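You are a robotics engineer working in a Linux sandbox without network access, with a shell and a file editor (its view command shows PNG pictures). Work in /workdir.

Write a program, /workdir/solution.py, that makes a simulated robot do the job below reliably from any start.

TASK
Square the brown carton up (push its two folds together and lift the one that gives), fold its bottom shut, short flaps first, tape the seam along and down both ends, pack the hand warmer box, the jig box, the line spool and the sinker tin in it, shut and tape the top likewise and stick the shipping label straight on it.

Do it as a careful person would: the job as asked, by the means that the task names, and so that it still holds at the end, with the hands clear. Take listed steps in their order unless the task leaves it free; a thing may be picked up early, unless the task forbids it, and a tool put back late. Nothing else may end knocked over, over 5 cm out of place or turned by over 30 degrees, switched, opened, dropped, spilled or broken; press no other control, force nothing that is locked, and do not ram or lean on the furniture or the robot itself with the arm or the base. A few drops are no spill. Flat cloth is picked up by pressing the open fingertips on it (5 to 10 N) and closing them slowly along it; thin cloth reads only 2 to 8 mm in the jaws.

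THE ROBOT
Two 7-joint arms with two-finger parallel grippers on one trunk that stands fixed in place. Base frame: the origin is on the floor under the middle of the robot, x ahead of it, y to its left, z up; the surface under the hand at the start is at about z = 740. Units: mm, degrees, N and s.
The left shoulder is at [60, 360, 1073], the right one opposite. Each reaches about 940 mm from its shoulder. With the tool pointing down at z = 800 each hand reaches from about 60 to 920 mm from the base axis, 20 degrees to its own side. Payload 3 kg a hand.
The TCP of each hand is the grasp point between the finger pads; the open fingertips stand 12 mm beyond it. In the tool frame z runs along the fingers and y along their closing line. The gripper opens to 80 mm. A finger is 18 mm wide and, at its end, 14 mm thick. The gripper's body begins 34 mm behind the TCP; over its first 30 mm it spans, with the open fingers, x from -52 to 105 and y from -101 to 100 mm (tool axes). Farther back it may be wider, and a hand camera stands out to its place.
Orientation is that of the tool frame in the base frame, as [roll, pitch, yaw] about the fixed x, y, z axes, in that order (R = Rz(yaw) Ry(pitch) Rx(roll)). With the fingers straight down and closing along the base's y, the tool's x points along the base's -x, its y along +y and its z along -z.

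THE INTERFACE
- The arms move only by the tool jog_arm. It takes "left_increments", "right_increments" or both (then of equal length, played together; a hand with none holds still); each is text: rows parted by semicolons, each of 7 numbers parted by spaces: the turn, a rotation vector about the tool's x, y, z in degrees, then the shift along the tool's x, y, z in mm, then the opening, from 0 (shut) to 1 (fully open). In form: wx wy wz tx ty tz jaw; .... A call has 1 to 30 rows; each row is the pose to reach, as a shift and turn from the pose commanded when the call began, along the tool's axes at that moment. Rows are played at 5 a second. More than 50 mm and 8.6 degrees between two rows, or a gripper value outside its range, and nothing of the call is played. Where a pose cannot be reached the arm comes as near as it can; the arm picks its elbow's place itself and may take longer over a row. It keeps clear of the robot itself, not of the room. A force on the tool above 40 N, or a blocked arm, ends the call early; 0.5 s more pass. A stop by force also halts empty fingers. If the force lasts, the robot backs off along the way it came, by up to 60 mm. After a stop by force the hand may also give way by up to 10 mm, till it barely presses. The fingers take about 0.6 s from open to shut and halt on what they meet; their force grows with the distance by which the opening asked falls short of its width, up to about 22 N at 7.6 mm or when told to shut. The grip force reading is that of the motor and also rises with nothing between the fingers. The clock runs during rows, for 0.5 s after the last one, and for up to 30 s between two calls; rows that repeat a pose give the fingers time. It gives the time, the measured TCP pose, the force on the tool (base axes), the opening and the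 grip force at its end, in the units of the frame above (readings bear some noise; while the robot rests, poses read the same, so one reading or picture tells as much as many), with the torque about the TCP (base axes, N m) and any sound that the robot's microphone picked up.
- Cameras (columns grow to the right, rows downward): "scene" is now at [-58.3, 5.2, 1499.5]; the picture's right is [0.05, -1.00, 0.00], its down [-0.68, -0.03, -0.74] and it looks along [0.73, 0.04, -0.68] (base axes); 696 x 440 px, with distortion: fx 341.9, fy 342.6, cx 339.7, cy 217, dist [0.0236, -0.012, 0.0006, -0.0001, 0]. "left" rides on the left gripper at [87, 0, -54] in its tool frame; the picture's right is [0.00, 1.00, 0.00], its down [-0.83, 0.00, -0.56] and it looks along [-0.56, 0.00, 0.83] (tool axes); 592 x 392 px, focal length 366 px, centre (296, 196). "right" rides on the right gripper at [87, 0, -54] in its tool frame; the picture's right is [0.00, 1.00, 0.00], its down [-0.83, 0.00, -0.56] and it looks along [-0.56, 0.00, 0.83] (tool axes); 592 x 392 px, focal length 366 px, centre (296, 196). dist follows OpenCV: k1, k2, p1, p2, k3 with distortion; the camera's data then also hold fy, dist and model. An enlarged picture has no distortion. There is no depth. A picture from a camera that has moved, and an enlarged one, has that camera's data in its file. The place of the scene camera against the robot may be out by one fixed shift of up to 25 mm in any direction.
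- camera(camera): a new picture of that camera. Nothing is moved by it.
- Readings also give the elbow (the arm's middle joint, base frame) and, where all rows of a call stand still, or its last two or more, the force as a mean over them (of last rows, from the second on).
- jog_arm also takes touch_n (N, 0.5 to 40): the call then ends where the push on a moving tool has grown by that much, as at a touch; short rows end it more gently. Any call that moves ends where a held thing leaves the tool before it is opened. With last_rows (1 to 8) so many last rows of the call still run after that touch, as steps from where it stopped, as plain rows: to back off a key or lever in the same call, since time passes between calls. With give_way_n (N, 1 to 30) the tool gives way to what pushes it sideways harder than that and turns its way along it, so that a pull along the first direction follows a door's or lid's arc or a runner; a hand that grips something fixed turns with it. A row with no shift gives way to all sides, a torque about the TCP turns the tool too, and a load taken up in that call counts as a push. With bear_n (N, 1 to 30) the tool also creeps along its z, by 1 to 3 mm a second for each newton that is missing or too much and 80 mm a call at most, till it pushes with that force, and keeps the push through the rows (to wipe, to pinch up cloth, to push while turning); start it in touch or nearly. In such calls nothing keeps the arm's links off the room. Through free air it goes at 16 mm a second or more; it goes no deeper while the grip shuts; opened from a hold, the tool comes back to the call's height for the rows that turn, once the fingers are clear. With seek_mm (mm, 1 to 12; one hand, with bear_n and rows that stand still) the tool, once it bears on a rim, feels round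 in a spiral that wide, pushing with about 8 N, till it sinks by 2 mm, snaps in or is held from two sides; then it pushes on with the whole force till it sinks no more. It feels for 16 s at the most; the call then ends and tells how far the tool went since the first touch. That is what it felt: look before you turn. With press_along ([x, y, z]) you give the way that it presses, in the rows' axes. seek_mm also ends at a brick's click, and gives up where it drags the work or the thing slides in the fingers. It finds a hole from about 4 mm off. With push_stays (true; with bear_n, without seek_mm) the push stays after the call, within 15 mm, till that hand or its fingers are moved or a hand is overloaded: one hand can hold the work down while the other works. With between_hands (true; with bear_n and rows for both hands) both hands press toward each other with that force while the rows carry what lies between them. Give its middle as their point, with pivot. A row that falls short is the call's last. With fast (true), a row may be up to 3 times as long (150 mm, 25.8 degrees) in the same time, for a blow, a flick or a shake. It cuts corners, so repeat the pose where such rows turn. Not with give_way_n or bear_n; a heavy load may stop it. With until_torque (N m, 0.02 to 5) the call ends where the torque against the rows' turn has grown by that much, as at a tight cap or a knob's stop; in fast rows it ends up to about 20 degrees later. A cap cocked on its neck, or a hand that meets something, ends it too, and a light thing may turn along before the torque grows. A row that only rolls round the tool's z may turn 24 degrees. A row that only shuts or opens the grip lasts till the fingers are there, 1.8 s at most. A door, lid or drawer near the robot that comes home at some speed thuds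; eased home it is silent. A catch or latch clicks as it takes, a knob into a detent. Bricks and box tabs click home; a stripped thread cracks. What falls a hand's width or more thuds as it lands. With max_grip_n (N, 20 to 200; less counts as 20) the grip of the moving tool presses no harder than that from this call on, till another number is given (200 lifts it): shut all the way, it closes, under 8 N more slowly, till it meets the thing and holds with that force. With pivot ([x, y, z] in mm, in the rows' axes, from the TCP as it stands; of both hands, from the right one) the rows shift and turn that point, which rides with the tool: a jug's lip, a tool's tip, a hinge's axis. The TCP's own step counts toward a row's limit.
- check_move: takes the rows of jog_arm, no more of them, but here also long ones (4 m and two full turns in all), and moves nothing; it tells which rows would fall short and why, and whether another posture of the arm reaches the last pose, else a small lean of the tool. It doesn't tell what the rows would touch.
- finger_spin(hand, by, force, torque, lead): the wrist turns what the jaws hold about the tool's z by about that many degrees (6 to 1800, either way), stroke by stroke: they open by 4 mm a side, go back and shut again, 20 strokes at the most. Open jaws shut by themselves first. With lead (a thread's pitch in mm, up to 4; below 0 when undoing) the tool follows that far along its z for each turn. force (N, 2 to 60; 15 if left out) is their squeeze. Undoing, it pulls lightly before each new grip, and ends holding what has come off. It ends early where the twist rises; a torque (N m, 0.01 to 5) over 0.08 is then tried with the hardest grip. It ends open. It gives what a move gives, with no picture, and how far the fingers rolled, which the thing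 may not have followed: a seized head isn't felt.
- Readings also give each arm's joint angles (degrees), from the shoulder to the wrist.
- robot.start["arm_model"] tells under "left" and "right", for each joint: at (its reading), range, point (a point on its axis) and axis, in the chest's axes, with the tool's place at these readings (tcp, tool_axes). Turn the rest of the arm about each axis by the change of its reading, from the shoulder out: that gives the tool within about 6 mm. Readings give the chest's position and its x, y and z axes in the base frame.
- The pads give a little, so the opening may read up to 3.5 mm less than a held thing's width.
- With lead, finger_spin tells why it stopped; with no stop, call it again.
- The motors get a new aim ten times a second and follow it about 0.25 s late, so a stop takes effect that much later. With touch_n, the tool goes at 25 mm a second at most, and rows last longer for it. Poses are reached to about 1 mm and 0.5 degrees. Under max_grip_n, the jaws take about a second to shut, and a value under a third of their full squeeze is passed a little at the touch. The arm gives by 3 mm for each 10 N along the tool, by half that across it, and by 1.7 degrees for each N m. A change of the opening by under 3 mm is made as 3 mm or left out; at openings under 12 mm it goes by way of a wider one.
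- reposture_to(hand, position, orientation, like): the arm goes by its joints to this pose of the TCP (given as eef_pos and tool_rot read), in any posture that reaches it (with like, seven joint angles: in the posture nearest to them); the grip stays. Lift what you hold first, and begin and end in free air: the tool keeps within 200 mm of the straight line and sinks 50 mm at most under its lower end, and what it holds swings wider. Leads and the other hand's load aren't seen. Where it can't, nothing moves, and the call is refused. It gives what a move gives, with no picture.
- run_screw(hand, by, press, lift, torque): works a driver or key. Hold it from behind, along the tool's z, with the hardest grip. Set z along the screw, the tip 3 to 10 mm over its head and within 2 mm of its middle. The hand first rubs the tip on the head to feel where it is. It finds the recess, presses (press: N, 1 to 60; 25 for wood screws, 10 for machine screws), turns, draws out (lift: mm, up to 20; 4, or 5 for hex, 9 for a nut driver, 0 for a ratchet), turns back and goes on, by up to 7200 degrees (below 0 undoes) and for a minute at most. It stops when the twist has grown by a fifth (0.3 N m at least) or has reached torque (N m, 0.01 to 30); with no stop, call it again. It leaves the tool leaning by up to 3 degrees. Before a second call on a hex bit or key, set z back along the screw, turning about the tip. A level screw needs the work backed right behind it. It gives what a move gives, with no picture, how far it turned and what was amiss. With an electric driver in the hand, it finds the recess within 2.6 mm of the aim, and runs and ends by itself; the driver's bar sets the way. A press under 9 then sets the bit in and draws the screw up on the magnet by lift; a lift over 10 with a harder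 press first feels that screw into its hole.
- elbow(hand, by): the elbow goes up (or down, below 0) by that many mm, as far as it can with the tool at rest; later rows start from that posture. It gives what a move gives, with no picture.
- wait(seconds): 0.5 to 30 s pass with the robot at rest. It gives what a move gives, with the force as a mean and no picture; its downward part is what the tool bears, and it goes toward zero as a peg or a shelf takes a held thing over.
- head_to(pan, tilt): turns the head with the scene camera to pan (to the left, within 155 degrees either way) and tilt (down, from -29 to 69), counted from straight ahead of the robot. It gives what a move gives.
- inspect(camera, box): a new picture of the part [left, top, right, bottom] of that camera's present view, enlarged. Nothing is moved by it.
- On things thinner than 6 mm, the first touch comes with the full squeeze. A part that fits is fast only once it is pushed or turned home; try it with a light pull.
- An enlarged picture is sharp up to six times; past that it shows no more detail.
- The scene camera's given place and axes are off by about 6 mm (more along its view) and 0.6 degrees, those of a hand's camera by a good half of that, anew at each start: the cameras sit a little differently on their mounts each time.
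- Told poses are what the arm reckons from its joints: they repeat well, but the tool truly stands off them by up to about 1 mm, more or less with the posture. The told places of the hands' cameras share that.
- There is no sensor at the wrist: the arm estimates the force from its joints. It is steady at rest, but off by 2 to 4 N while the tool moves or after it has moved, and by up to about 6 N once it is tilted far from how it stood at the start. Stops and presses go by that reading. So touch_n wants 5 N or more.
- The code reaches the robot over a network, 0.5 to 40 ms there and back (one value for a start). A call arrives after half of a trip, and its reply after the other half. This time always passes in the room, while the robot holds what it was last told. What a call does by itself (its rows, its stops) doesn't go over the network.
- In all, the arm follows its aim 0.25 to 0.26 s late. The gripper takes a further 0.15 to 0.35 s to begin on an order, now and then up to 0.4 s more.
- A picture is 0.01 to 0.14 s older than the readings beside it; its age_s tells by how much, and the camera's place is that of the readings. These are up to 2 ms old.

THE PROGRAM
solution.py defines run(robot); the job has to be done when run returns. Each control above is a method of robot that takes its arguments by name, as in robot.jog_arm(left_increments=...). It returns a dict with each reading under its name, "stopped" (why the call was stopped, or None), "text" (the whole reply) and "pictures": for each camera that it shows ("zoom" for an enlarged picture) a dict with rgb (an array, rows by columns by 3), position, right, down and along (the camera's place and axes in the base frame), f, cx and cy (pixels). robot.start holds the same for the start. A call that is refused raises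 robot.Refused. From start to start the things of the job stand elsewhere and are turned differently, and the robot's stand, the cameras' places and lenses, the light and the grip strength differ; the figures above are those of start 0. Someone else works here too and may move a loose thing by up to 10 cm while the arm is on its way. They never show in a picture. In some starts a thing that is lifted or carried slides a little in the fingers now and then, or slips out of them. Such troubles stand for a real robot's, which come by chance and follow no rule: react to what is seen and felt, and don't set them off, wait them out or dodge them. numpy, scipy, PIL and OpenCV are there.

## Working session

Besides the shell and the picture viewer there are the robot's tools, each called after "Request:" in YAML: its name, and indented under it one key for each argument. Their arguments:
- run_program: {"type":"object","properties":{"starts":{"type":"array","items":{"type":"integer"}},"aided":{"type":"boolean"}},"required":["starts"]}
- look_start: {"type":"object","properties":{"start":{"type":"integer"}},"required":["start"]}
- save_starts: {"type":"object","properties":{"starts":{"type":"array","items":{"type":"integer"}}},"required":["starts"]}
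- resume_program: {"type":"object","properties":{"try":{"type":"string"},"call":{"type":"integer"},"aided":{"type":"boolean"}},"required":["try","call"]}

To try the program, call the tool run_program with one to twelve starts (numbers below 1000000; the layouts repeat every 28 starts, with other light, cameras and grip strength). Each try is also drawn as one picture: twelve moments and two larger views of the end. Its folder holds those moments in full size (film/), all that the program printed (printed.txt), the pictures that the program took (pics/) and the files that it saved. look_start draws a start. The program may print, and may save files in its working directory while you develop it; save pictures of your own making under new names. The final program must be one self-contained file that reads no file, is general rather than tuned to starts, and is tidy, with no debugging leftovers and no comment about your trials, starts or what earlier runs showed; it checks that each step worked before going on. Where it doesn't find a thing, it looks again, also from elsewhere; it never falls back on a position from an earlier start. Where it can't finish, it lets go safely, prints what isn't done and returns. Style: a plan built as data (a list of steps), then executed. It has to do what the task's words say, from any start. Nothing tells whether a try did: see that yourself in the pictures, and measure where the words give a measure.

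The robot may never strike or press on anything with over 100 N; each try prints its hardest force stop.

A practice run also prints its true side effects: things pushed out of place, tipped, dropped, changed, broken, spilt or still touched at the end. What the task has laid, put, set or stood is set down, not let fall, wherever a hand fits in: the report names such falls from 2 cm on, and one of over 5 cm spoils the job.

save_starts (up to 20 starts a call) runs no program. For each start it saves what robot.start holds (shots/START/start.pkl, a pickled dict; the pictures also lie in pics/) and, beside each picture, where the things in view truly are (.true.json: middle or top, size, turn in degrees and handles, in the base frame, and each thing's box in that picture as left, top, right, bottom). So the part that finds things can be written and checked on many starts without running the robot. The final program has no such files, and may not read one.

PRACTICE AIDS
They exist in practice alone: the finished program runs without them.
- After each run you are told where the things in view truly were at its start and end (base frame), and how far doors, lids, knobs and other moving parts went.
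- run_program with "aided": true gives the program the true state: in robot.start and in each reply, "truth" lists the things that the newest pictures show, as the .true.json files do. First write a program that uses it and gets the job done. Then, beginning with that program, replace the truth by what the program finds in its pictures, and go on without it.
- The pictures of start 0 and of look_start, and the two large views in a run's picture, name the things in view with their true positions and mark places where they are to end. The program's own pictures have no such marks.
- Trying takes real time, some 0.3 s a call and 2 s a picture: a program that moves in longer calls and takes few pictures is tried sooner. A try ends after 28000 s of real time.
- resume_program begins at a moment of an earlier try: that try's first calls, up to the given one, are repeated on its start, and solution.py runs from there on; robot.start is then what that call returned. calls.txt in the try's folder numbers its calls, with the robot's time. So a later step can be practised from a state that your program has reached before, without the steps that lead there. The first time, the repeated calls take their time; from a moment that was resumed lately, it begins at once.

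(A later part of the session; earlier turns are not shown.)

View /workdir/pics/m.png

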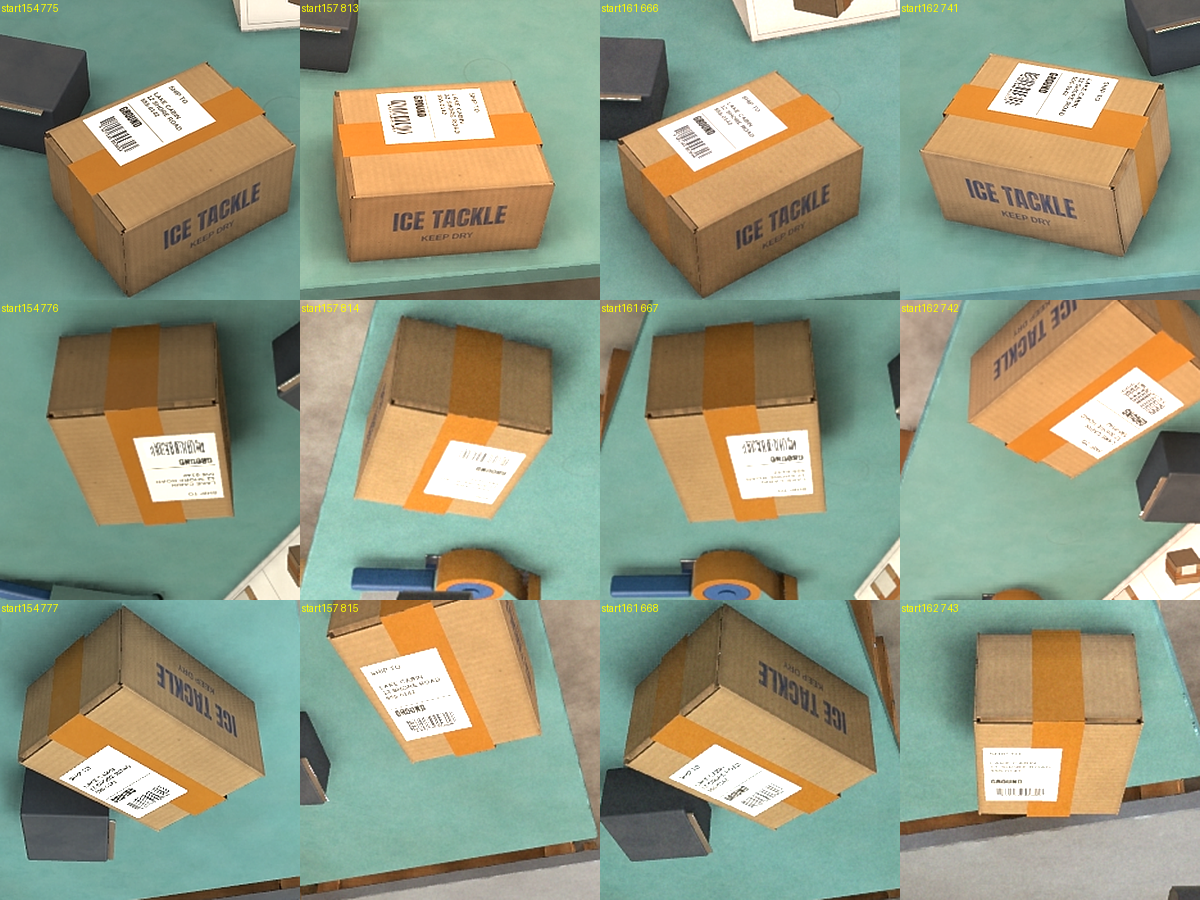

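Request:
run_program:
  starts: [155,164,165,166,167,168,169,170,171,172,173,174]

```text
start 155: the program ran to its end; ended at 1183 s after 682 calls; force stops 0; side effects: jig box was let fall 2 cm into its place; line spool was let fall 3 cm into its place; sinker tin was let fall 2 cm into its place; picture: runs/120_start155/film.png
truly, at the start (base frame, mm): brown carton middle [700.0, -125.0, 742.0], turned -90.0 degrees; hand warmer box middle [614.0, 36.0, 757.0], turned -102.0 degrees; brown carton inside top [655.0, -125.0, 818.0], turned -90.0 degrees; jig box middle [608.0, 190.0, 753.0], turned -160.0 degrees; line spool middle [590.0, 301.0, 752.0], turned -114.0 degrees; sinker tin middle [768.0, 291.0, 754.0], turned 5.0 degrees; shipping label middle [840.0, 55.0, 815.0], turned -66.0 degrees; brown carton back bottom flap middle [611.0, -275.0, 751.0], turned to 0.0 degrees (shut 90.0, open 0.0); brown carton right bottom flap middle [615.0, -300.0, 744.0], turned to -0.0 degrees (shut 90.0, open 0.0); brown carton back wall middle [700.0, -275.0, 751.0], turned to 178.0 degrees (shut 90.0, open 0.0); brown carton front bottom flap middle [611.0, -125.0, 742.0], turned to 0.0 degrees (shut 90.0, open 0.0); brown carton left bottom flap middle [615.0, -100.0, 748.0], turned to 0.0 degrees (shut 90.0, open 0.0); brown carton back top flap middle [789.0, -275.0, 751.0], turned to 0.0 degrees (shut 90.0, open 0.0); brown carton left wall middle [700.0, -100.0, 748.0], turned to 2.0 degrees (shut 90.0, open 0.0); brown carton front top flap middle [789.0, -125.0, 742.0], turned to 0.0 degrees (shut 90.0, open 0.0); brown carton left top flap middle [785.0, -100.0, 748.0], turned to 0.0 degrees (shut 90.0, open 0.0)
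truly, at the end (base frame, mm): shipping label middle [727.0, -165.0, 845.0], turned -151.0 degrees
truly, parts that move: brown carton back bottom flap turns from 90 (shut) to 0 (open) degrees: 0 at the start, -2.8 to 90.3 on the way, 90 at the end; brown carton right bottom flap turns from 90 (shut) to 0 (open) degrees: -0 at the start, -0 to 138.1 on the way, 89.7 at the end; brown carton back wall turns from 90 (shut) to 0 (open) degrees: 178 at the start, 45 to 178 on the way, 90.3 at the end; brown carton front bottom flap turns from 90 (shut) to 0 (open) degrees: 0 at the start, 0 to 90.3 on the way, 90 at the end; brown carton left bottom flap turns from 90 (shut) to 0 (open) degrees: 0 at the start, 0 to 139.6 on the way, 89.7 at the end; brown carton back top flap turns from 90 (shut) to 0 (open) degrees: 0 at the start, -86.3 to 90.3 on the way, 90 at the end; brown carton left wall turns from 90 (shut) to 0 (open) degrees: 2 at the start, 2 to 135.1 on the way, 89.7 at the end; brown carton front top flap turns from 90 (shut) to 0 (open) degrees: 0 at the start, -84.7 to 90.3 on the way, 90.2 at the end
tape the bottom: stopped (right hand): the held thing left the tool; the commanded pose is now the measured one
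The carton is packed, taped and labelled.

start 164: the program ran to its end; ended at 1140 s after 670 calls; force stops 0; side effects: sinker tin was let fall 2 cm into its place; picture: runs/120_start164/film.png
truly, at the start (base frame, mm): brown carton middle [700.0, -125.0, 742.0], turned -90.0 degrees; hand warmer box middle [691.0, 70.0, 757.0], turned 82.0 degrees; brown carton inside top [655.0, -125.0, 818.0], turned -90.0 degrees; jig box middle [596.0, 176.0, 753.0], turned 173.0 degrees; line spool middle [637.0, 269.0, 752.0], turned -166.0 degrees; sinker tin middle [747.0, 210.0, 754.0], turned -57.0 degrees; shipping label middle [877.0, 53.0, 815.0], turned -110.0 degrees; brown carton back bottom flap middle [611.0, -275.0, 751.0], turned to 0.0 degrees (shut 90.0, open 0.0); brown carton front bottom flap middle [611.0, -125.0, 742.0], turned to 0.0 degrees (shut 90.0, open 0.0); brown carton left bottom flap middle [615.0, -100.0, 748.0], turned to 0.0 degrees (shut 90.0, open 0.0); brown carton back wall middle [700.0, -275.0, 751.0], turned to 178.0 degrees (shut 90.0, open 0.0); brown carton left wall middle [700.0, -100.0, 748.0], turned to 2.0 degrees (shut 90.0, open 0.0); brown carton right bottom flap middle [615.0, -300.0, 744.0], turned to -0.0 degrees (shut 90.0, open 0.0); brown carton back top flap middle [789.0, -275.0, 751.0], turned to 0.0 degrees (shut 90.0, open 0.0); brown carton left top flap middle [785.0, -100.0, 748.0], turned to 0.0 degrees (shut 90.0, open 0.0); brown carton front top flap middle [789.0, -125.0, 742.0], turned to 0.0 degrees (shut 90.0, open 0.0)
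truly, at the end (base frame, mm): brown carton middle [698.0, -22.0, 792.0], turned -61.0 degrees; shipping label middle [656.0, -41.0, 845.0], turned -151.0 degrees
truly, parts that move: brown carton back bottom flap turns from 90 (shut) to 0 (open) degrees: 0 at the start, -2.9 to 90.3 on the way, 90 at the end; brown carton front bottom flap turns from 90 (shut) to 0 (open) degrees: 0 at the start, 0 to 90.3 on the way, 90 at the end; brown carton left bottom flap turns from 90 (shut) to 0 (open) degrees: 0 at the start, 0 to 138.8 on the way, 89.7 at the end; brown carton back wall turns from 90 (shut) to 0 (open) degrees: 178 at the start, 45 to 178 on the way, 90.3 at the end; brown carton left wall turns from 90 (shut) to 0 (open) degrees: 2 at the start, 2 to 135.1 on the way, 89.7 at the end; brown carton right bottom flap turns from 90 (shut) to 0 (open) degrees: -0 at the start, -0 to 141.3 on the way, 89.7 at the end; brown carton back top flap turns from 90 (shut) to 0 (open) degrees: 0 at the start, -86.6 to 90.3 on the way, 90 at the end; brown carton left top flap turns from 90 (shut) to 0 (open) degrees: 0 at the start, -81 to 138.6 on the way, 90 at the end
tape the top: stopped in row 4 (right hand): the held thing left the tool; the commanded pose is now the measured one
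The carton is packed, taped and labelled.

start 165: the program ran to its end; ended at 1387 s after 817 calls; force stops 0; side effects: hand warmer box was let fall 2 cm into its place; line spool was let fall 3 cm into its place; sinker tin was let fall 3 cm into its place; picture: runs/120_start165/film.png
truly, at the start (base frame, mm): brown carton middle [650.0, -225.0, 742.0], turned -90.0 degrees; hand warmer box middle [687.0, 31.0, 757.0], turned -14.0 degrees; brown carton inside top [605.0, -225.0, 818.0], turned -90.0 degrees; jig box middle [529.0, -49.0, 753.0], turned 86.0 degrees; line spool middle [629.0, 149.0, 752.0], turned 80.0 degrees; sinker tin middle [641.0, -85.0, 754.0], turned -7.0 degrees; shipping label middle [818.0, -4.0, 815.0], turned -81.0 degrees; brown carton left bottom flap middle [565.0, -200.0, 748.0], turned to 0.0 degrees (shut 90.0, open 0.0); brown carton front bottom flap middle [561.0, -225.0, 742.0], turned to 0.0 degrees (shut 90.0, open 0.0); brown carton back bottom flap middle [561.0, -375.0, 751.0], turned to 0.0 degrees (shut 90.0, open 0.0); brown carton left wall middle [650.0, -200.0, 748.0], turned to 2.0 degrees (shut 90.0, open 0.0); label feeder middle [844.0, 0.0, 777.0], turned -81.0 degrees; brown carton back wall middle [650.0, -375.0, 751.0], turned to 178.0 degrees (shut 90.0, open 0.0); brown carton left top flap middle [735.0, -200.0, 748.0], turned to 0.0 degrees (shut 90.0, open 0.0); brown carton front top flap middle [739.0, -225.0, 742.0], turned to 0.0 degrees (shut 90.0, open 0.0); brown carton back top flap middle [739.0, -375.0, 751.0], turned to 0.0 degrees (shut 90.0, open 0.0)
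truly, at the end (base frame, mm): shipping label middle [669.0, -190.0, 845.0], turned -151.0 degrees; brown carton back top flap middle [612.0, -229.0, 843.0], turned to 90.0 degrees (shut 90.0, open 0.0)
truly, parts that move: brown carton left bottom flap turns from 90 (shut) to 0 (open) degrees: 0 at the start, 0 to 145.6 on the way, 89.7 at the end; brown carton front bottom flap turns from 90 (shut) to 0 (open) degrees: 0 at the start, 0 to 90.3 on the way, 90 at the end; brown carton back bottom flap turns from 90 (shut) to 0 (open) degrees: 0 at the start, -2.9 to 90.3 on the way, 90 at the end; brown carton left wall turns from 90 (shut) to 0 (open) degrees: 2 at the start, 2 to 135.1 on the way, 89.6 at the end; brown carton back wall turns from 90 (shut) to 0 (open) degrees: 178 at the start, 45 to 178 on the way, 90.4 at the end; brown carton left top flap turns from 90 (shut) to 0 (open) degrees: 0 at the start, -80.3 to 138.7 on the way, 89.9 at the end; brown carton front top flap turns from 90 (shut) to 0 (open) degrees: 0 at the start, -85.1 to 90.3 on the way, 90.2 at the end; brown carton back top flap turns from 90 (shut) to 0 (open) degrees: 0 at the start, -87.9 to 90.3 on the way, 90 at the end
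pack the line spool: stopped (left hand): the held thing left the tool; the commanded pose is now the measured one
tape the top: stopped (right hand): the held thing left the tool; the commanded pose is now the measured one
The carton is packed, taped and labelled.

start 166: the program ran to its end; ended at 1120 s after 645 calls; force stops 0; side effects: line spool was let fall 3 cm into its place; sinker tin was let fall 3 cm into its place; picture: runs/120_start166/film.png
truly, at the start (base frame, mm): brown carton middle [650.0, -225.0, 742.0], turned -90.0 degrees; hand warmer box middle [541.0, 37.0, 757.0], turned 82.0 degrees; brown carton inside top [605.0, -225.0, 818.0], turned -90.0 degrees; jig box middle [514.0, -87.0, 753.0], turned -20.0 degrees; line spool middle [627.0, 211.0, 752.0], turned 9.0 degrees; sinker tin middle [638.0, -79.0, 754.0], turned 121.0 degrees; shipping label middle [748.0, 86.0, 815.0], turned -55.0 degrees; brown carton back bottom flap middle [561.0, -375.0, 751.0], turned to 0.0 degrees (shut 90.0, open 0.0); brown carton back wall middle [650.0, -375.0, 751.0], turned to 178.0 degrees (shut 90.0, open 0.0); brown carton front bottom flap middle [561.0, -225.0, 742.0], turned to 0.0 degrees (shut 90.0, open 0.0); brown carton left bottom flap middle [565.0, -200.0, 748.0], turned to 0.0 degrees (shut 90.0, open 0.0); brown carton left wall middle [650.0, -200.0, 748.0], turned to 2.0 degrees (shut 90.0, open 0.0); brown carton back top flap middle [739.0, -375.0, 751.0], turned to 0.0 degrees (shut 90.0, open 0.0); brown carton front top flap middle [739.0, -225.0, 742.0], turned to 0.0 degrees (shut 90.0, open 0.0); brown carton left top flap middle [735.0, -200.0, 748.0], turned to 0.0 degrees (shut 90.0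, open 0.0); blue tape gun middle [681.0, -637.0, 769.0], turned -11.0 degrees
truly, at the end (base frame, mm): shipping label middle [687.0, -140.0, 845.0], turned -150.0 degrees
truly, parts that move: brown carton back bottom flap turns from 90 (shut) to 0 (open) degrees: 0 at the start, -2.9 to 90.3 on the way, 90 at the end; brown carton back wall turns from 90 (shut) to 0 (open) degrees: 178 at the start, 45 to 178 on the way, 90.3 at the end; brown carton front bottom flap turns from 90 (shut) to 0 (open) degrees: 0 at the start, 0 to 90.3 on the way, 90 at the end; brown carton left bottom flap turns from 90 (shut) to 0 (open) degrees: 0 at the start, 0 to 140 on the way, 89.7 at the end; brown carton left wall turns from 90 (shut) to 0 (open) degrees: 2 at the start, 2 to 135.1 on the way, 89.7 at the end; brown carton back top flap turns from 90 (shut) to 0 (open) degrees: 0 at the start, -87.7 to 90.3 on the way, 90 at the end; brown carton front top flap turns from 90 (shut) to 0 (open) degrees: 0 at the start, -84.4 to 90.3 on the way, 90.2 at the end; brown carton left top flap turns from 90 (shut) to 0 (open) degrees: 0 at the start, -80.3 to 138.5 on the way, 89.9 at the end
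The carton is packed, taped and labelled.

start 167: the program ran to its end; ended at 1053 s after 590 calls; force stops 0; side effects: hand warmer box was let fall 2 cm into its place; jig box was let fall 2 cm into its place; sinker tin was let fall 3 cm into its place; picture: runs/120_start167/film.png
truly, at the start (base frame, mm): brown carton middle [650.0, -125.0, 742.0], turned -90.0 degrees; hand warmer box middle [675.0, 42.0, 757.0], turned 176.0 degrees; brown carton inside top [605.0, -125.0, 818.0], turned -90.0 degrees; jig box middle [544.0, 34.0, 753.0], turned 88.0 degrees; line spool middle [620.0, 134.0, 752.0], turned -83.0 degrees; sinker tin middle [605.0, 306.0, 754.0], turned 86.0 degrees; shipping label middle [801.0, 129.0, 815.0], turned -105.0 degrees; brown carton back wall middle [650.0, -275.0, 751.0], turned to 178.0 degrees (shut 90.0, open 0.0); brown carton back bottom flap middle [561.0, -275.0, 751.0], turned to 0.0 degrees (shut 90.0, open 0.0); brown carton back top flap middle [739.0, -275.0, 751.0], turned to 0.0 degrees (shut 90.0, open 0.0); label feeder middle [826.0, 122.0, 777.0], turned -105.0 degrees; brown carton front bottom flap middle [561.0, -125.0, 742.0], turned to 0.0 degrees (shut 90.0, open 0.0); blue tape gun middle [758.0, -483.0, 769.0], turned 9.0 degrees; brown carton left wall middle [650.0, -100.0, 748.0], turned to 2.0 degrees (shut 90.0, open 0.0); brown carton left bottom flap middle [565.0, -100.0, 748.0], turned to 0.0 degrees (shut 90.0, open 0.0); brown carton front top flap middle [739.0, -125.0, 742.0], turned to 0.0 degrees (shut 90.0, open 0.0)
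truly, at the end (base frame, mm): brown carton middle [658.0, -24.0, 792.0], turned -63.0 degrees; shipping label middle [616.0, -43.0, 845.0], turned -154.0 degrees
truly, parts that move: brown carton back wall turns from 90 (shut) to 0 (open) degrees: 178 at the start, 45 to 178 on the way, 90.7 at the end; brown carton back bottom flap turns from 90 (shut) to 0 (open) degrees: 0 at the start, -2.8 to 90.3 on the way, 90 at the end; brown carton back top flap turns from 90 (shut) to 0 (open) degrees: 0 at the start, -87.4 to 90.3 on the way, 90.1 at the end; brown carton front bottom flap turns from 90 (shut) to 0 (open) degrees: 0 at the start, 0 to 90.3 on the way, 90 at the end; brown carton left wall turns from 90 (shut) to 0 (open) degrees: 2 at the start, 2 to 135.1 on the way, 89.3 at the end; brown carton left bottom flap turns from 90 (shut) to 0 (open) degrees: 0 at the start, 0 to 142.4 on the way, 89.7 at the end; brown carton front top flap turns from 90 (shut) to 0 (open) degrees: 0 at the start, -86.2 to 90.3 on the way, 90.3 at the end; brown carton left top flap turns from 90 (shut) to 0 (open) degrees: 0 at the start, -80.2 to 138.7 on the way, 90 at the end
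The carton is packed, taped and labelled.

start 168: the program ran to its end; ended at 1162 s after 658 calls; force stops 0; side effects: hand warmer box was let fall 2 cm into its place; jig box was let fall 2 cm into its place; sinker tin was let fall 2 cm into its place; picture: runs/120_start168/film.png
truly, at the start (base frame, mm): brown carton middle [750.0, -175.0, 742.0], turned -90.0 degrees; hand warmer box middle [611.0, 194.0, 757.0], turned 17.0 degrees; brown carton inside top [705.0, -175.0, 818.0], turned -90.0 degrees; jig box middle [848.0, 223.0, 753.0], turned -110.0 degrees; line spool middle [742.0, 150.0, 752.0], turned -27.0 degrees; sinker tin middle [672.0, -3.0, 754.0], turned -27.0 degrees; shipping label middle [858.0, 48.0, 815.0], turned -84.0 degrees; brown carton back bottom flap middle [661.0, -325.0, 751.0], turned to 0.0 degrees (shut 90.0, open 0.0); brown carton right bottom flap middle [665.0, -350.0, 744.0], turned to -0.0 degrees (shut 90.0, open 0.0); brown carton front bottom flap middle [661.0, -175.0, 742.0], turned to 0.0 degrees (shut 90.0, open 0.0); brown carton back wall middle [750.0, -325.0, 751.0], turned to 178.0 degrees (shut 90.0, open 0.0); brown carton left bottom flap middle [665.0, -150.0, 748.0], turned to 0.0 degrees (shut 90.0, open 0.0); brown carton left wall middle [750.0, -150.0, 748.0], turned to 2.0 degrees (shut 90.0, open 0.0); brown carton back top flap middle [839.0, -325.0, 751.0], turned to 0.0 degrees (shut 90.0, open 0.0); label feeder middle [884.0, 51.0, 777.0], turned -84.0 degrees; brown carton front top flap middle [839.0, -175.0, 742.0], turned to 0.0 degrees (shut 90.0, open 0.0)
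truly, at the end (base frame, mm): brown carton middle [773.0, -134.0, 792.0], turned -71.0 degrees; shipping label middle [730.0, -153.0, 845.0], turned -161.0 degrees
truly, parts that move: brown carton back bottom flap turns from 90 (shut) to 0 (open) degrees: 0 at the start, -2.9 to 90.3 on the way, 90 at the end; brown carton right bottom flap turns from 90 (shut) to 0 (open) degrees: -0 at the start, -0 to 142.2 on the way, 89.7 at the end; brown carton front bottom flap turns from 90 (shut) to 0 (open) degrees: 0 at the start, 0 to 90.3 on the way, 90 at the end; brown carton back wall turns from 90 (shut) to 0 (open) degrees: 178 at the start, 45 to 178 on the way, 90.6 at the end; brown carton left bottom flap turns from 90 (shut) to 0 (open) degrees: 0 at the start, 0 to 142.3 on the way, 89.7 at the end; brown carton left wall turns from 90 (shut) to 0 (open) degrees: 2 at the start, 2 to 135.1 on the way, 89.4 at the end; brown carton back top flap turns from 90 (shut) to 0 (open) degrees: 0 at the start, -87.3 to 90.3 on the way, 90 at the end; brown carton front top flap turns from 90 (shut) to 0 (open) degrees: 0 at the start, -83.7 to 90.3 on the way, 90.2 at the end
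The carton is packed, taped and labelled.

start 169: the program ran to its end; ended at 1095 s after 624 calls; force stops 0; side effects: sinker tin was let fall 3 cm into its place; picture: runs/120_start169/film.png
truly, at the start (base frame, mm): brown carton middle [720.0, -202.0, 742.0], turned -100.0 degrees; hand warmer box middle [801.0, 170.0, 757.0], turned 7.0 degrees; brown carton inside top [677.0, -194.0, 818.0], turned -100.0 degrees; jig box middle [557.0, -24.0, 753.0], turned -173.0 degrees; line spool middle [656.0, 239.0, 752.0], turned -60.0 degrees; sinker tin middle [668.0, 32.0, 754.0], turned 74.0 degrees; shipping label middle [840.0, -2.0, 815.0], turned -76.0 degrees; brown carton back bottom flap middle [606.0, -334.0, 751.0], turned to 0.0 degrees (shut 90.0, open 0.0); brown carton right bottom flap middle [606.0, -359.0, 744.0], turned to -0.0 degrees (shut 90.0, open 0.0); brown carton front bottom flap middle [633.0, -187.0, 742.0], turned to 0.0 degrees (shut 90.0, open 0.0); brown carton left bottom flap middle [641.0, -163.0, 748.0], turned to 0.0 degrees (shut 90.0, open 0.0); brown carton back wall middle [694.0, -350.0, 751.0], turned to 178.0 degrees (shut 90.0, open 0.0); brown carton left wall middle [725.0, -178.0, 748.0], turned to 2.0 degrees (shut 90.0, open 0.0); brown carton back top flap middle [781.0, -366.0, 751.0], turned to 0.0 degrees (shut 90.0, open 0.0); brown carton left top flap middle [808.0, -193.0, 748.0], turned to 0.0 degrees (shut 90.0, open 0.0); brown carton front top flap middle [808.0, -218.0, 742.0], turned to 0.0 degrees (shut 90.0, open 0.0)
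truly, at the end (base frame, mm): brown carton middle [748.0, -184.0, 792.0], turned -71.0 degrees; shipping label middle [701.0, -201.0, 845.0], turned -161.0 degrees
truly, parts that move: brown carton back bottom flap turns from 90 (shut) to 0 (open) degrees: 0 at the start, -2.9 to 90.3 on the way, 90 at the end; brown carton right bottom flap turns from 90 (shut) to 0 (open) degrees: -0 at the start, -0 to 144.3 on the way, 89.7 at the end; brown carton front bottom flap turns from 90 (shut) to 0 (open) degrees: 0 at the start, 0 to 90.3 on the way, 90 at the end; brown carton left bottom flap turns from 90 (shut) to 0 (open) degrees: 0 at the start, 0 to 142.6 on the way, 89.7 at the end; brown carton back wall turns from 90 (shut) to 0 (open) degrees: 178 at the start, 45 to 178 on the way, 90.7 at the end; brown carton left wall turns from 90 (shut) to 0 (open) degrees: 2 at the start, 2 to 135.1 on the way, 89.3 at the end; brown carton back top flap turns from 90 (shut) to 0 (open) degrees: 0 at the start, -86.7 to 90.3 on the way, 90 at the end; brown carton left top flap turns from 90 (shut) to 0 (open) degrees: 0 at the start, -80.4 to 138.6 on the way, 89.9 at the end
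The carton is packed, taped and labelled.

start 170: the program ran to its end; ended at 1139 s after 647 calls; force stops 0; side effects: sinker tin was let fall 2 cm into its place; picture: runs/120_start170/film.png
truly, at the start (base frame, mm): brown carton middle [700.0, -175.0, 742.0], turned -90.0 degrees; hand warmer box middle [741.0, 0.0, 757.0], turned -15.0 degrees; brown carton inside top [655.0, -175.0, 818.0], turned -90.0 degrees; jig box middle [578.0, -2.0, 753.0], turned -20.0 degrees; line spool middle [732.0, 141.0, 752.0], turned 130.0 degrees; sinker tin middle [624.0, 101.0, 754.0], turned -124.0 degrees; shipping label middle [880.0, 47.0, 815.0], turned -60.0 degrees; brown carton back bottom flap middle [611.0, -325.0, 751.0], turned to 0.0 degrees (shut 90.0, open 0.0); brown carton right bottom flap middle [615.0, -350.0, 744.0], turned to -0.0 degrees (shut 90.0, open 0.0); brown carton front bottom flap middle [611.0, -175.0, 742.0], turned to 0.0 degrees (shut 90.0, open 0.0); brown carton left bottom flap middle [615.0, -150.0, 748.0], turned to 0.0 degrees (shut 90.0, open 0.0); brown carton back wall middle [700.0, -325.0, 751.0], turned to 178.0 degrees (shut 90.0, open 0.0); label feeder middle [902.0, 60.0, 777.0], turned -60.0 degrees; brown carton left wall middle [700.0, -150.0, 748.0], turned to 2.0 degrees (shut 90.0, open 0.0); brown carton back top flap middle [789.0, -325.0, 751.0], turned to 0.0 degrees (shut 90.0, open 0.0)
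truly, at the end (base frame, mm): brown carton middle [729.0, -195.0, 792.0], turned -101.0 degrees; shipping label middle [681.0, -187.0, 845.0], turned 170.0 degrees
truly, parts that move: brown carton back bottom flap turns from 90 (shut) to 0 (open) degrees: 0 at the start, -2.9 to 90.3 on the way, 90 at the end; brown carton right bottom flap turns from 90 (shut) to 0 (open) degrees: -0 at the start, -0 to 143.4 on the way, 89.7 at the end; brown carton front bottom flap turns from 90 (shut) to 0 (open) degrees: 0 at the start, 0 to 90.3 on the way, 90 at the end; brown carton left bottom flap turns from 90 (shut) to 0 (open) degrees: 0 at the start, 0 to 142.8 on the way, 89.7 at the end; brown carton back wall turns from 90 (shut) to 0 (open) degrees: 178 at the start, 45 to 178 on the way, 90.7 at the end; brown carton left wall turns from 90 (shut) to 0 (open) degrees: 2 at the start, 2 to 135.1 on the way, 89.3 at the end; brown carton back top flap turns from 90 (shut) to 0 (open) degrees: 0 at the start, -87.4 to 90.3 on the way, 90 at the end; brown carton left top flap turns from 90 (shut) to 0 (open) degrees: 0 at the start, -80.8 to 138.7 on the way, 89.9 at the end
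The carton is packed, taped and labelled.

start 171: the program ran to its end; ended at 1061 s after 597 calls; force stops 0; side effects: jig box was let fall 2 cm into its place; sinker tin was let fall 3 cm into its place; picture: runs/120_start171/film.png
truly, at the start (base frame, mm): brown carton middle [680.0, -193.0, 742.0], turned -91.0 degrees; hand warmer box middle [614.0, -12.0, 757.0], turned -22.0 degrees; brown carton inside top [635.0, -192.0, 818.0], turned -91.0 degrees; jig box middle [824.0, 158.0, 753.0], turned -8.0 degrees; line spool middle [620.0, 108.0, 752.0], turned -127.0 degrees; sinker tin middle [564.0, 214.0, 754.0], turned -3.0 degrees; shipping label middle [887.0, 15.0, 815.0], turned -76.0 degrees; brown carton back bottom flap middle [589.0, -341.0, 751.0], turned to 0.0 degrees (shut 90.0, open 0.0); brown carton front bottom flap middle [591.0, -191.0, 742.0], turned to 0.0 degrees (shut 90.0, open 0.0); brown carton left bottom flap middle [595.0, -166.0, 748.0], turned to 0.0 degrees (shut 90.0, open 0.0); brown carton left wall middle [680.0, -168.0, 748.0], turned to 2.0 degrees (shut 90.0, open 0.0); brown carton back wall middle [677.0, -343.0, 751.0], turned to 178.0 degrees (shut 90.0, open 0.0); brown carton left top flap middle [765.0, -169.0, 748.0], turned to 0.0 degrees (shut 90.0, open 0.0); brown carton back top flap middle [766.0, -344.0, 751.0], turned to 0.0 degrees (shut 90.0, open 0.0); brown carton front top flap middle [768.0, -194.0, 742.0], turned to 0.0 degrees (shut 90.0, open 0.0)
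truly, at the end (base frame, mm): brown carton middle [671.0, -177.0, 792.0], turned -91.0 degrees; shipping label middle [623.0, -175.0, 845.0], turned 180.0 degrees; brown carton right top flap middle [593.0, -240.0, 839.0], turned to 89.9 degrees (shut 90.0, open 0.0)
truly, parts that move: brown carton back bottom flap turns from 90 (shut) to 0 (open) degrees: 0 at the start, -2.9 to 90.3 on the way, 90 at the end; brown carton front bottom flap turns from 90 (shut) to 0 (open) degrees: 0 at the start, 0 to 90.3 on the way, 90 at the end; brown carton left bottom flap turns from 90 (shut) to 0 (open) degrees: 0 at the start, 0 to 144.9 on the way, 89.7 at the end; brown carton left wall turns from 90 (shut) to 0 (open) degrees: 2 at the start, 2 to 135.1 on the way, 89.3 at the end; brown carton back wall turns from 90 (shut) to 0 (open) degrees: 178 at the start, 45 to 178 on the way, 90.7 at the end; brown carton left top flap turns from 90 (shut) to 0 (open) degrees: 0 at the start, -80.6 to 138.7 on the way, 89.9 at the end; brown carton back top flap turns from 90 (shut) to 0 (open) degrees: 0 at the start, -87 to 90.3 on the way, 90 at the end; brown carton front top flap turns from 90 (shut) to 0 (open) degrees: 0 at the start, -86 to 90.3 on the way, 90.3 at the end
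The carton is packed, taped and labelled.

start 172: the program ran to its end; ended at 1169 s after 673 calls; force stops 0; side effects: line spool was let fall 3 cm into its place; picture: runs/120_start172/film.png
truly, at the start (base frame, mm): hand warmer box middle [580.0, 122.0, 757.0], turned 11.0 degrees; brown carton inside top [655.0, -225.0, 818.0], turned -90.0 degrees; jig box middle [649.0, -49.0, 753.0], turned -124.0 degrees; line spool middle [784.0, 137.0, 752.0], turned 129.0 degrees; sinker tin middle [675.0, 191.0, 754.0], turned 10.0 degrees; shipping label middle [839.0, -30.0, 815.0], turned -77.0 degrees; brown carton left bottom flap middle [615.0, -200.0, 748.0], turned to 0.0 degrees (shut 90.0, open 0.0); brown carton front bottom flap middle [611.0, -225.0, 742.0], turned to 0.0 degrees (shut 90.0, open 0.0); brown carton back bottom flap middle [611.0, -375.0, 751.0], turned to 0.0 degrees (shut 90.0, open 0.0); brown carton left wall middle [700.0, -200.0, 748.0], turned to 2.0 degrees (shut 90.0, open 0.0); brown carton back wall middle [700.0, -375.0, 751.0], turned to 178.0 degrees (shut 90.0, open 0.0); brown carton left top flap middle [785.0, -200.0, 748.0], turned to 0.0 degrees (shut 90.0, open 0.0); brown carton front top flap middle [789.0, -225.0, 742.0], turned to 0.0 degrees (shut 90.0, open 0.0); brown carton back top flap middle [789.0, -375.0, 751.0], turned to 0.0 degrees (shut 90.0, open 0.0); label feeder middle [865.0, -24.0, 777.0], turned -77.0 degrees
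truly, at the end (base frame, mm): brown carton middle [682.0, 93.0, 792.0], turned -81.0 degrees; shipping label middle [638.0, 87.0, 845.0], turned -171.0 degrees
truly, parts that move: brown carton left bottom flap turns from 90 (shut) to 0 (open) degrees: 0 at the start, 0 to 142.2 on the way, 89.7 at the end; brown carton front bottom flap turns from 90 (shut) to 0 (open) degrees: 0 at the start, 0 to 90.3 on the way, 90 at the end; brown carton back bottom flap turns from 90 (shut) to 0 (open) degrees: 0 at the start, -3 to 90.3 on the way, 90 at the end; brown carton left wall turns from 90 (shut) to 0 (open) degrees: 2 at the start, 2 to 135.1 on the way, 89.3 at the end; brown carton back wall turns from 90 (shut) to 0 (open) degrees: 178 at the start, 45 to 178 on the way, 90.7 at the end; brown carton left top flap turns from 90 (shut) to 0 (open) degrees: 0 at the start, -80.2 to 136.9 on the way, 89.9 at the end; brown carton front top flap turns from 90 (shut) to 0 (open) degrees: 0 at the start, -83.7 to 90.3 on the way, 90.2 at the end; brown carton back top flap turns from 90 (shut) to 0 (open) degrees: 0 at the start, -87.5 to 90.3 on the way, 90 at the end
pack the jig box: stopped in row 4 (left hand): the held thing left the tool; the commanded pose is now the measured one
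The carton is packed, taped and labelled.

start 173: the program ran to its end; ended at 1166 s after 692 calls; force stops 0; side effects: jig box was let fall 3 cm into its place; line spool was let fall 3 cm into its place; picture: runs/120_start173/film.png
truly, at the start (base frame, mm): brown carton middle [700.0, -275.0, 742.0], turned -90.0 degrees; hand warmer box middle [671.0, 143.0, 757.0], turned 179.0 degrees; brown carton inside top [655.0, -275.0, 818.0], turned -90.0 degrees; jig box middle [562.0, -116.0, 753.0], turned -97.0 degrees; line spool middle [578.0, 75.0, 752.0], turned 61.0 degrees; sinker tin middle [748.0, -6.0, 754.0], turned 147.0 degrees; shipping label middle [878.0, -162.0, 815.0], turned -89.0 degrees; brown carton back bottom flap middle [611.0, -425.0, 751.0], turned to 0.0 degrees (shut 90.0, open 0.0); brown carton front bottom flap middle [611.0, -275.0, 742.0], turned to 0.0 degrees (shut 90.0, open 0.0); brown carton left bottom flap middle [615.0, -250.0, 748.0], turned to 0.0 degrees (shut 90.0, open 0.0); brown carton back wall middle [700.0, -425.0, 751.0], turned to 178.0 degrees (shut 90.0, open 0.0); brown carton left wall middle [700.0, -250.0, 748.0], turned to 2.0 degrees (shut 90.0, open 0.0)
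truly, at the end (base frame, mm): brown carton middle [677.0, 12.0, 792.0], turned -60.0 degrees; hand warmer box middle [592.0, 36.0, 764.0], turned -133.0 degrees; brown carton inside top [610.0, -26.0, 748.0], turned -60.0 degrees; jig box middle [625.0, -86.0, 760.0], turned 41.0 degrees; line spool middle [567.0, -39.0, 758.0], turned 155.0 degrees; sinker tin middle [657.0, -8.0, 759.0], turned 28.0 degrees; shipping label middle [584.0, -43.0, 845.0], turned 30.0 degrees
truly, parts that move: brown carton back bottom flap turns from 90 (shut) to 0 (open) degrees: 0 at the start, -2.9 to 90.3 on the way, 90 at the end; brown carton front bottom flap turns from 90 (shut) to 0 (open) degrees: 0 at the start, 0 to 90.3 on the way, 90 at the end; brown carton left bottom flap turns from 90 (shut) to 0 (open) degrees: 0 at the start, 0 to 144.1 on the way, 89.7 at the end; brown carton back wall turns from 90 (shut) to 0 (open) degrees: 178 at the start, 45 to 178 on the way, 90.3 at the end; brown carton left wall turns from 90 (shut) to 0 (open) degrees: 2 at the start, 2 to 135.1 on the way, 89.7 at the end; brown carton left top flap turns from 90 (shut) to 0 (open) degrees: 0 at the start, -80.2 to 138.6 on the way, 89.9 at the end; brown carton front top flap turns from 90 (shut) to 0 (open) degrees: 0 at the start, -85.3 to 90.3 on the way, 90.2 at the end; brown carton right bottom flap turns from 90 (shut) to 0 (open) degrees: -0 at the start, -0 to 143.7 on the way, 89.7 at the end
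square the carton up: stopped in row 4 (left hand): the held thing left the tool; the commanded pose is now the measured one
The carton is packed, taped and labelled.

start 174: the program ran to its end; ended at 1066 s after 615 calls; force stops 0; side effects: jig box was let fall 3 cm into its place; line spool was let fall 2 cm into its place; sinker tin was let fall 3 cm into its place; picture: runs/120_start174/film.png
truly, at the start (base frame, mm): brown carton middle [700.0, -125.0, 742.0], turned -90.0 degrees; hand warmer box middle [706.0, 147.0, 757.0], turned -56.0 degrees; brown carton inside top [655.0, -125.0, 818.0], turned -90.0 degrees; jig box middle [606.0, 281.0, 753.0], turned 141.0 degrees; line spool middle [577.0, 178.0, 752.0], turned -171.0 degrees; sinker tin middle [710.0, 272.0, 754.0], turned -8.0 degrees; shipping label middle [851.0, 89.0, 815.0], turned -100.0 degrees; brown carton back bottom flap middle [611.0, -275.0, 751.0], turned to 0.0 degrees (shut 90.0, open 0.0); brown carton back wall middle [700.0, -275.0, 751.0], turned to 178.0 degrees (shut 90.0, open 0.0); brown carton front bottom flap middle [611.0, -125.0, 742.0], turned to 0.0 degrees (shut 90.0, open 0.0); brown carton left bottom flap middle [615.0, -100.0, 748.0], turned to 0.0 degrees (shut 90.0, open 0.0); brown carton left wall middle [700.0, -100.0, 748.0], turned to 2.0 degrees (shut 90.0, open 0.0); brown carton back top flap middle [789.0, -275.0, 751.0], turned to 0.0 degrees (shut 90.0, open 0.0); brown carton front top flap middle [789.0, -125.0, 742.0], turned to 0.0 degrees (shut 90.0, open 0.0); brown carton left top flap middle [785.0, -100.0, 748.0], turned to 0.0 degrees (shut 90.0, open 0.0); blue tape gun middle [749.0, -461.0, 769.0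], turned 6.0 degrees
truly, at the end (base frame, mm): brown carton middle [695.0, -23.0, 792.0], turned -61.0 degrees; shipping label middle [652.0, -47.0, 845.0], turned -151.0 degrees
truly, parts that move: brown carton back bottom flap turns from 90 (shut) to 0 (open) degrees: 0 at the start, -2.9 to 90.3 on the way, 90 at the end; brown carton back wall turns from 90 (shut) to 0 (open) degrees: 178 at the start, 45 to 178 on the way, 90.7 at the end; brown carton front bottom flap turns from 90 (shut) to 0 (open) degrees: 0 at the start, 0 to 90.3 on the way, 90 at the end; brown carton left bottom flap turns from 90 (shut) to 0 (open) degrees: 0 at the start, 0 to 142.7 on the way, 89.7 at the end; brown carton left wall turns from 90 (shut) to 0 (open) degrees: 2 at the start, 2 to 135.1 on the way, 89.3 at the end; brown carton back top flap turns from 90 (shut) to 0 (open) degrees: 0 at the start, -86.9 to 90.3 on the way, 90.1 at the end; brown carton front top flap turns from 90 (shut) to 0 (open) degrees: 0 at the start, -85.6 to 90.3 on the way, 90.3 at the end; brown carton left top flap turns from 90 (shut) to 0 (open) degrees: 0 at the start, -80.6 to 138.7 on the way, 90 at the end
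The carton is packed, taped and labelled.
```

```bash
cd /workdir && cmp solution.py dev/final_v8.py && echo same && cat dev/ends.py && python dev/ends.py 120 0 6 && cp pics/m.png pics/m_a.png && python dev/ends.py 120 6 12 && cp pics/m.png pics/m_b.png; ls; wc -l solution.py
```

```text
same
import sys,glob,json,os,re
import numpy as np
from PIL import Image,ImageEnhance,ImageDraw
# ends.py run [first last]: the last three zooms (scene, left, right) on the carton of each try
ds=sorted(glob.glob('/workdir/runs/%s_*'%sys.argv[1]),key=lambda d:int(d.split('start')[-1]))
if len(sys.argv)>2: ds=ds[int(sys.argv[2]):int(sys.argv[3])]
S=300
W=Image.new('RGB',(S*len(ds),S*3))
for c,d in enumerate(ds):
    fs=sorted(glob.glob(d+'/pics/*zoom.png'),key=lambda f:int(f.split('/')[-1].split('_')[0]))
    got={}
    for f in fs[::-1]:
        j=json.load(open(f[:-4]+'.json')); p=j['position']; cam=0 if abs(p[1])<100 and p[0]<100 else 1 if p[1]>0 else 2
        if cam==0 and 0 not in got and len(got)==0: continue
        if cam not in got: got[cam]=f
        if len(got)==3: break
    for r,f in got.items():
        i=Image.open(f).convert('RGB'); w,h=i.size; s=int(h*.3)
        i=ImageEnhance.Brightness(i.crop((w//2-s,h//2-s,w//2+s,h//2+s)).resize((S,S),Image.LANCZOS)).enhance(1.25)
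        ImageDraw.Draw(i).text((2,2),d.split('_')[-1]+' '+os.path.basename(f)[:3],fill='yellow')
        W.paste(i,(S*c,S*r))
W.save('/workdir/pics/m.png')
dev
fin.sh
ksearch.py
lay.py
mk.sh
mont.py
pics
runs
shots
solution.py
src
start0
tab.py
util.py
2772 solution.py
```

View /workdir/pics/m_a.png

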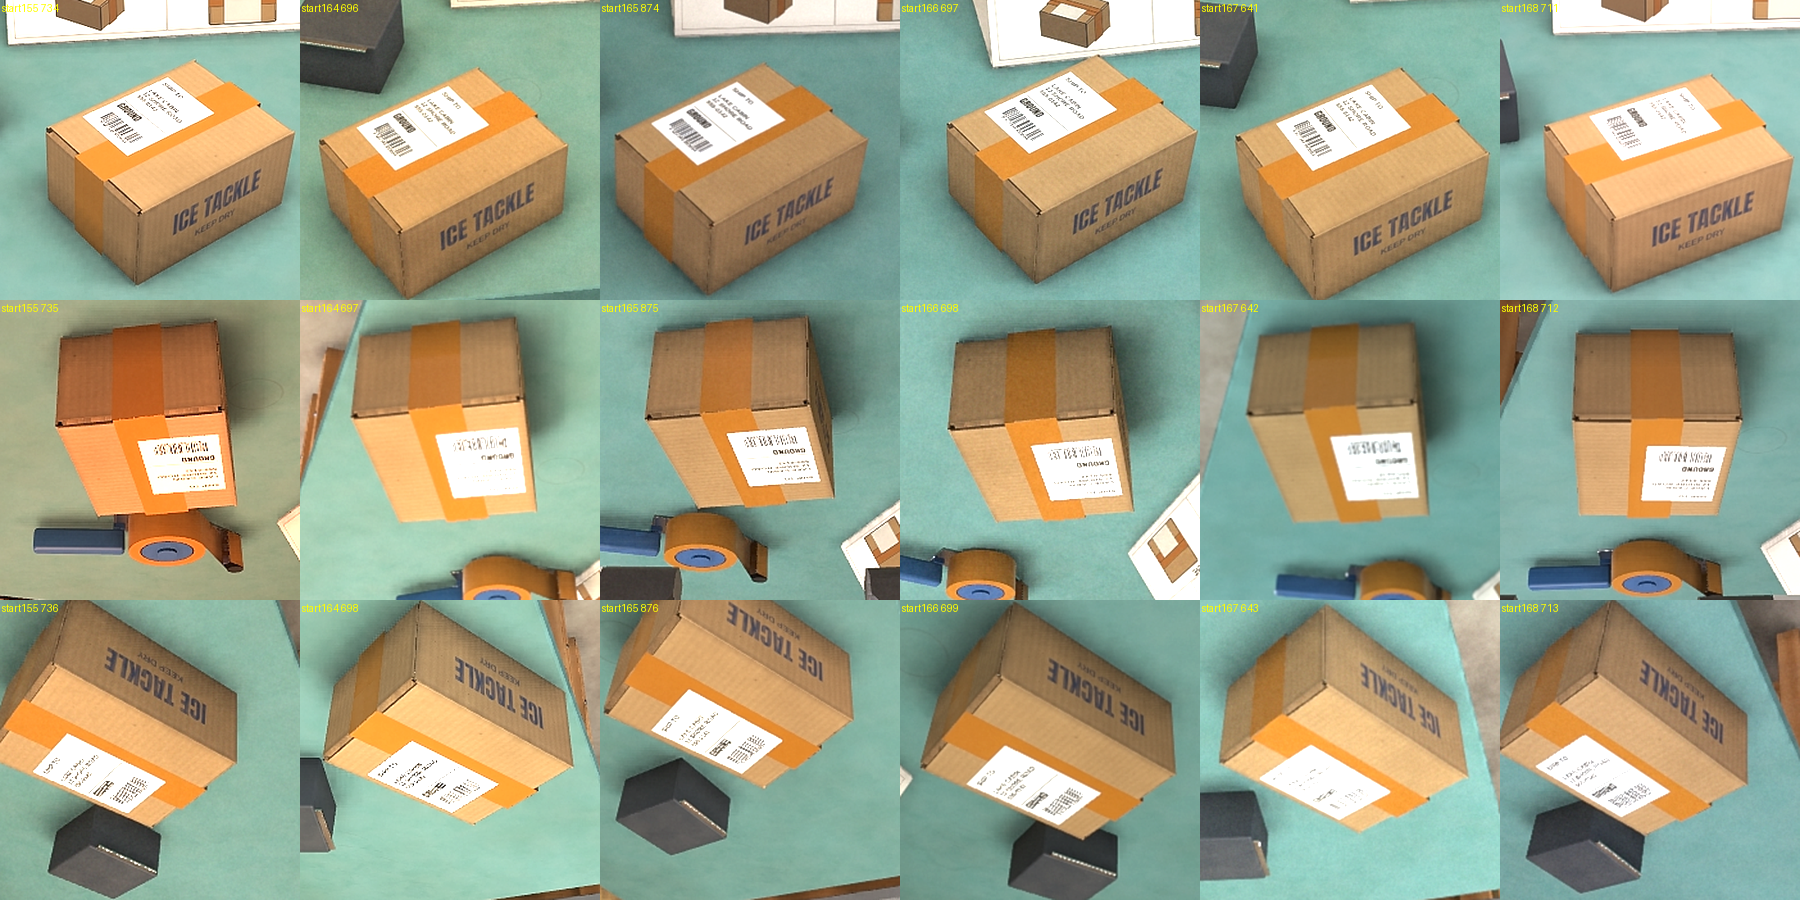

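View /workdir/pics/m_b.png

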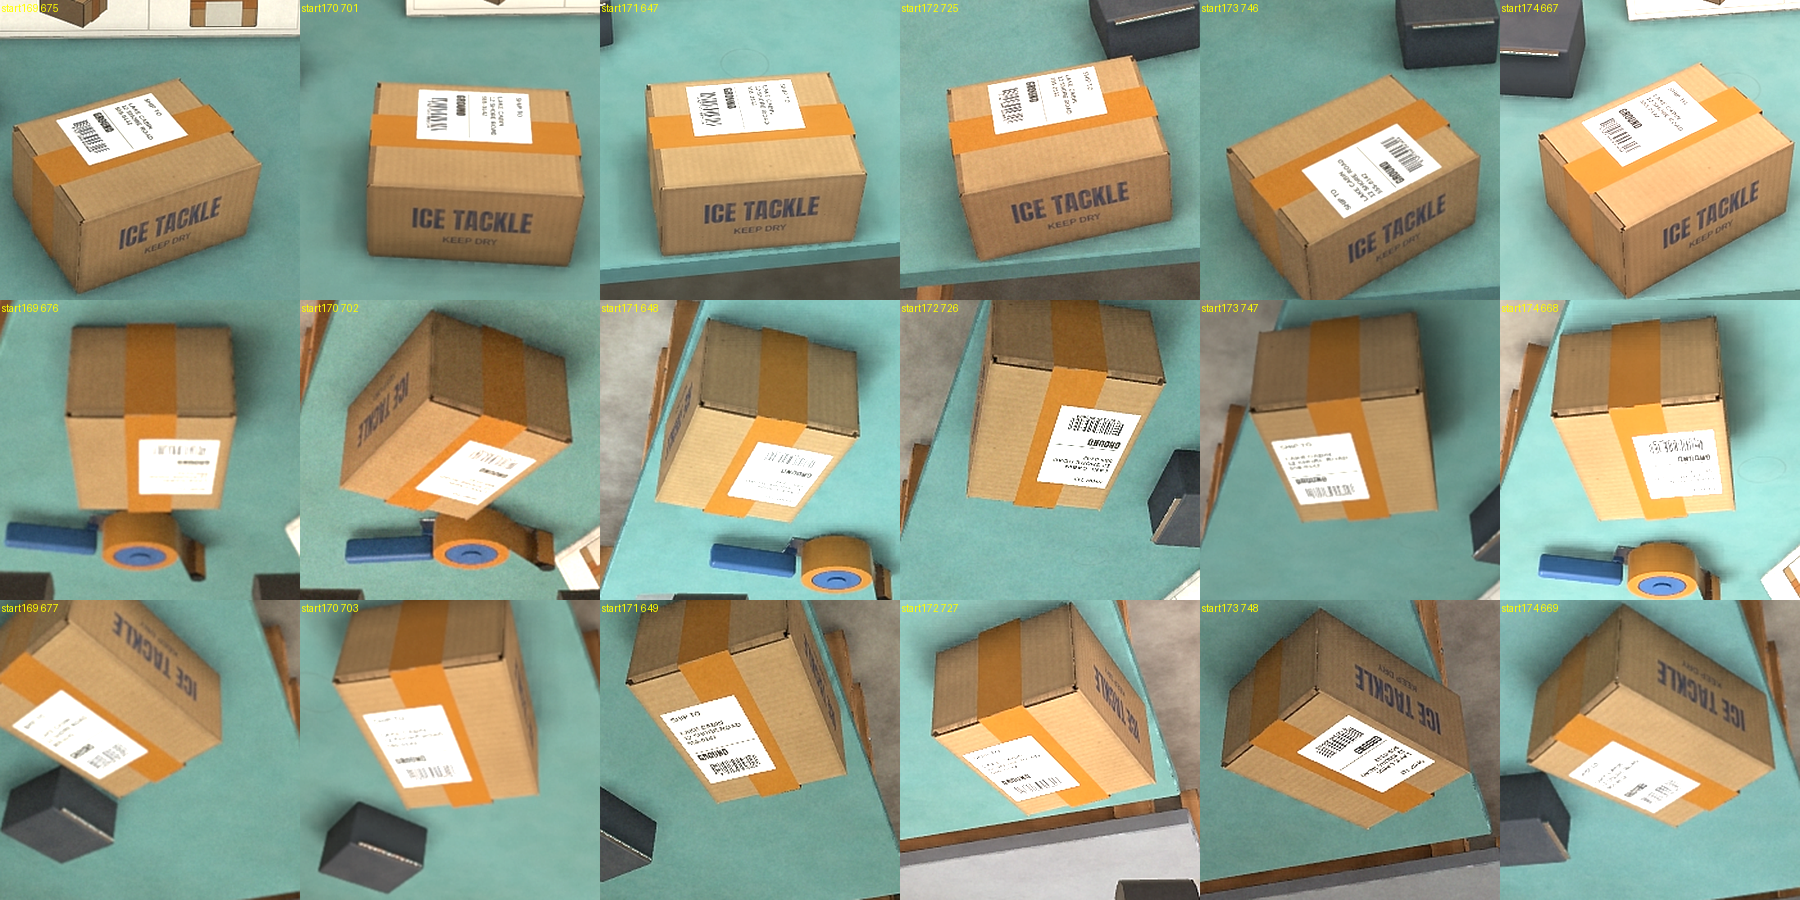

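```bash
cd /workdir && ls -d runs/120_* && ls runs/120_start164 && ls runs/120_start164/film && cat runs/120_start164/printed.txt
```

```text
runs/120_start155
runs/120_start164
runs/120_start165
runs/120_start166
runs/120_start167
runs/120_start168
runs/120_start169
runs/120_start170
runs/120_start171
runs/120_start172
runs/120_start173
runs/120_start174
calls.txt
film
film.png
pics
printed.txt
solution.py
00_0s.png
01_32s.png
02_73s.png
03_109s.png
04_180s.png
05_259s.png
06_346s.png
07_482s.png
08_674s.png
09_855s.png
10_1000s.png
11_1140s.png
tape the top: stopped in row 4 (right hand): the held thing left the tool; the commanded pose is now the measured one
The carton is packed, taped and labelled.
```

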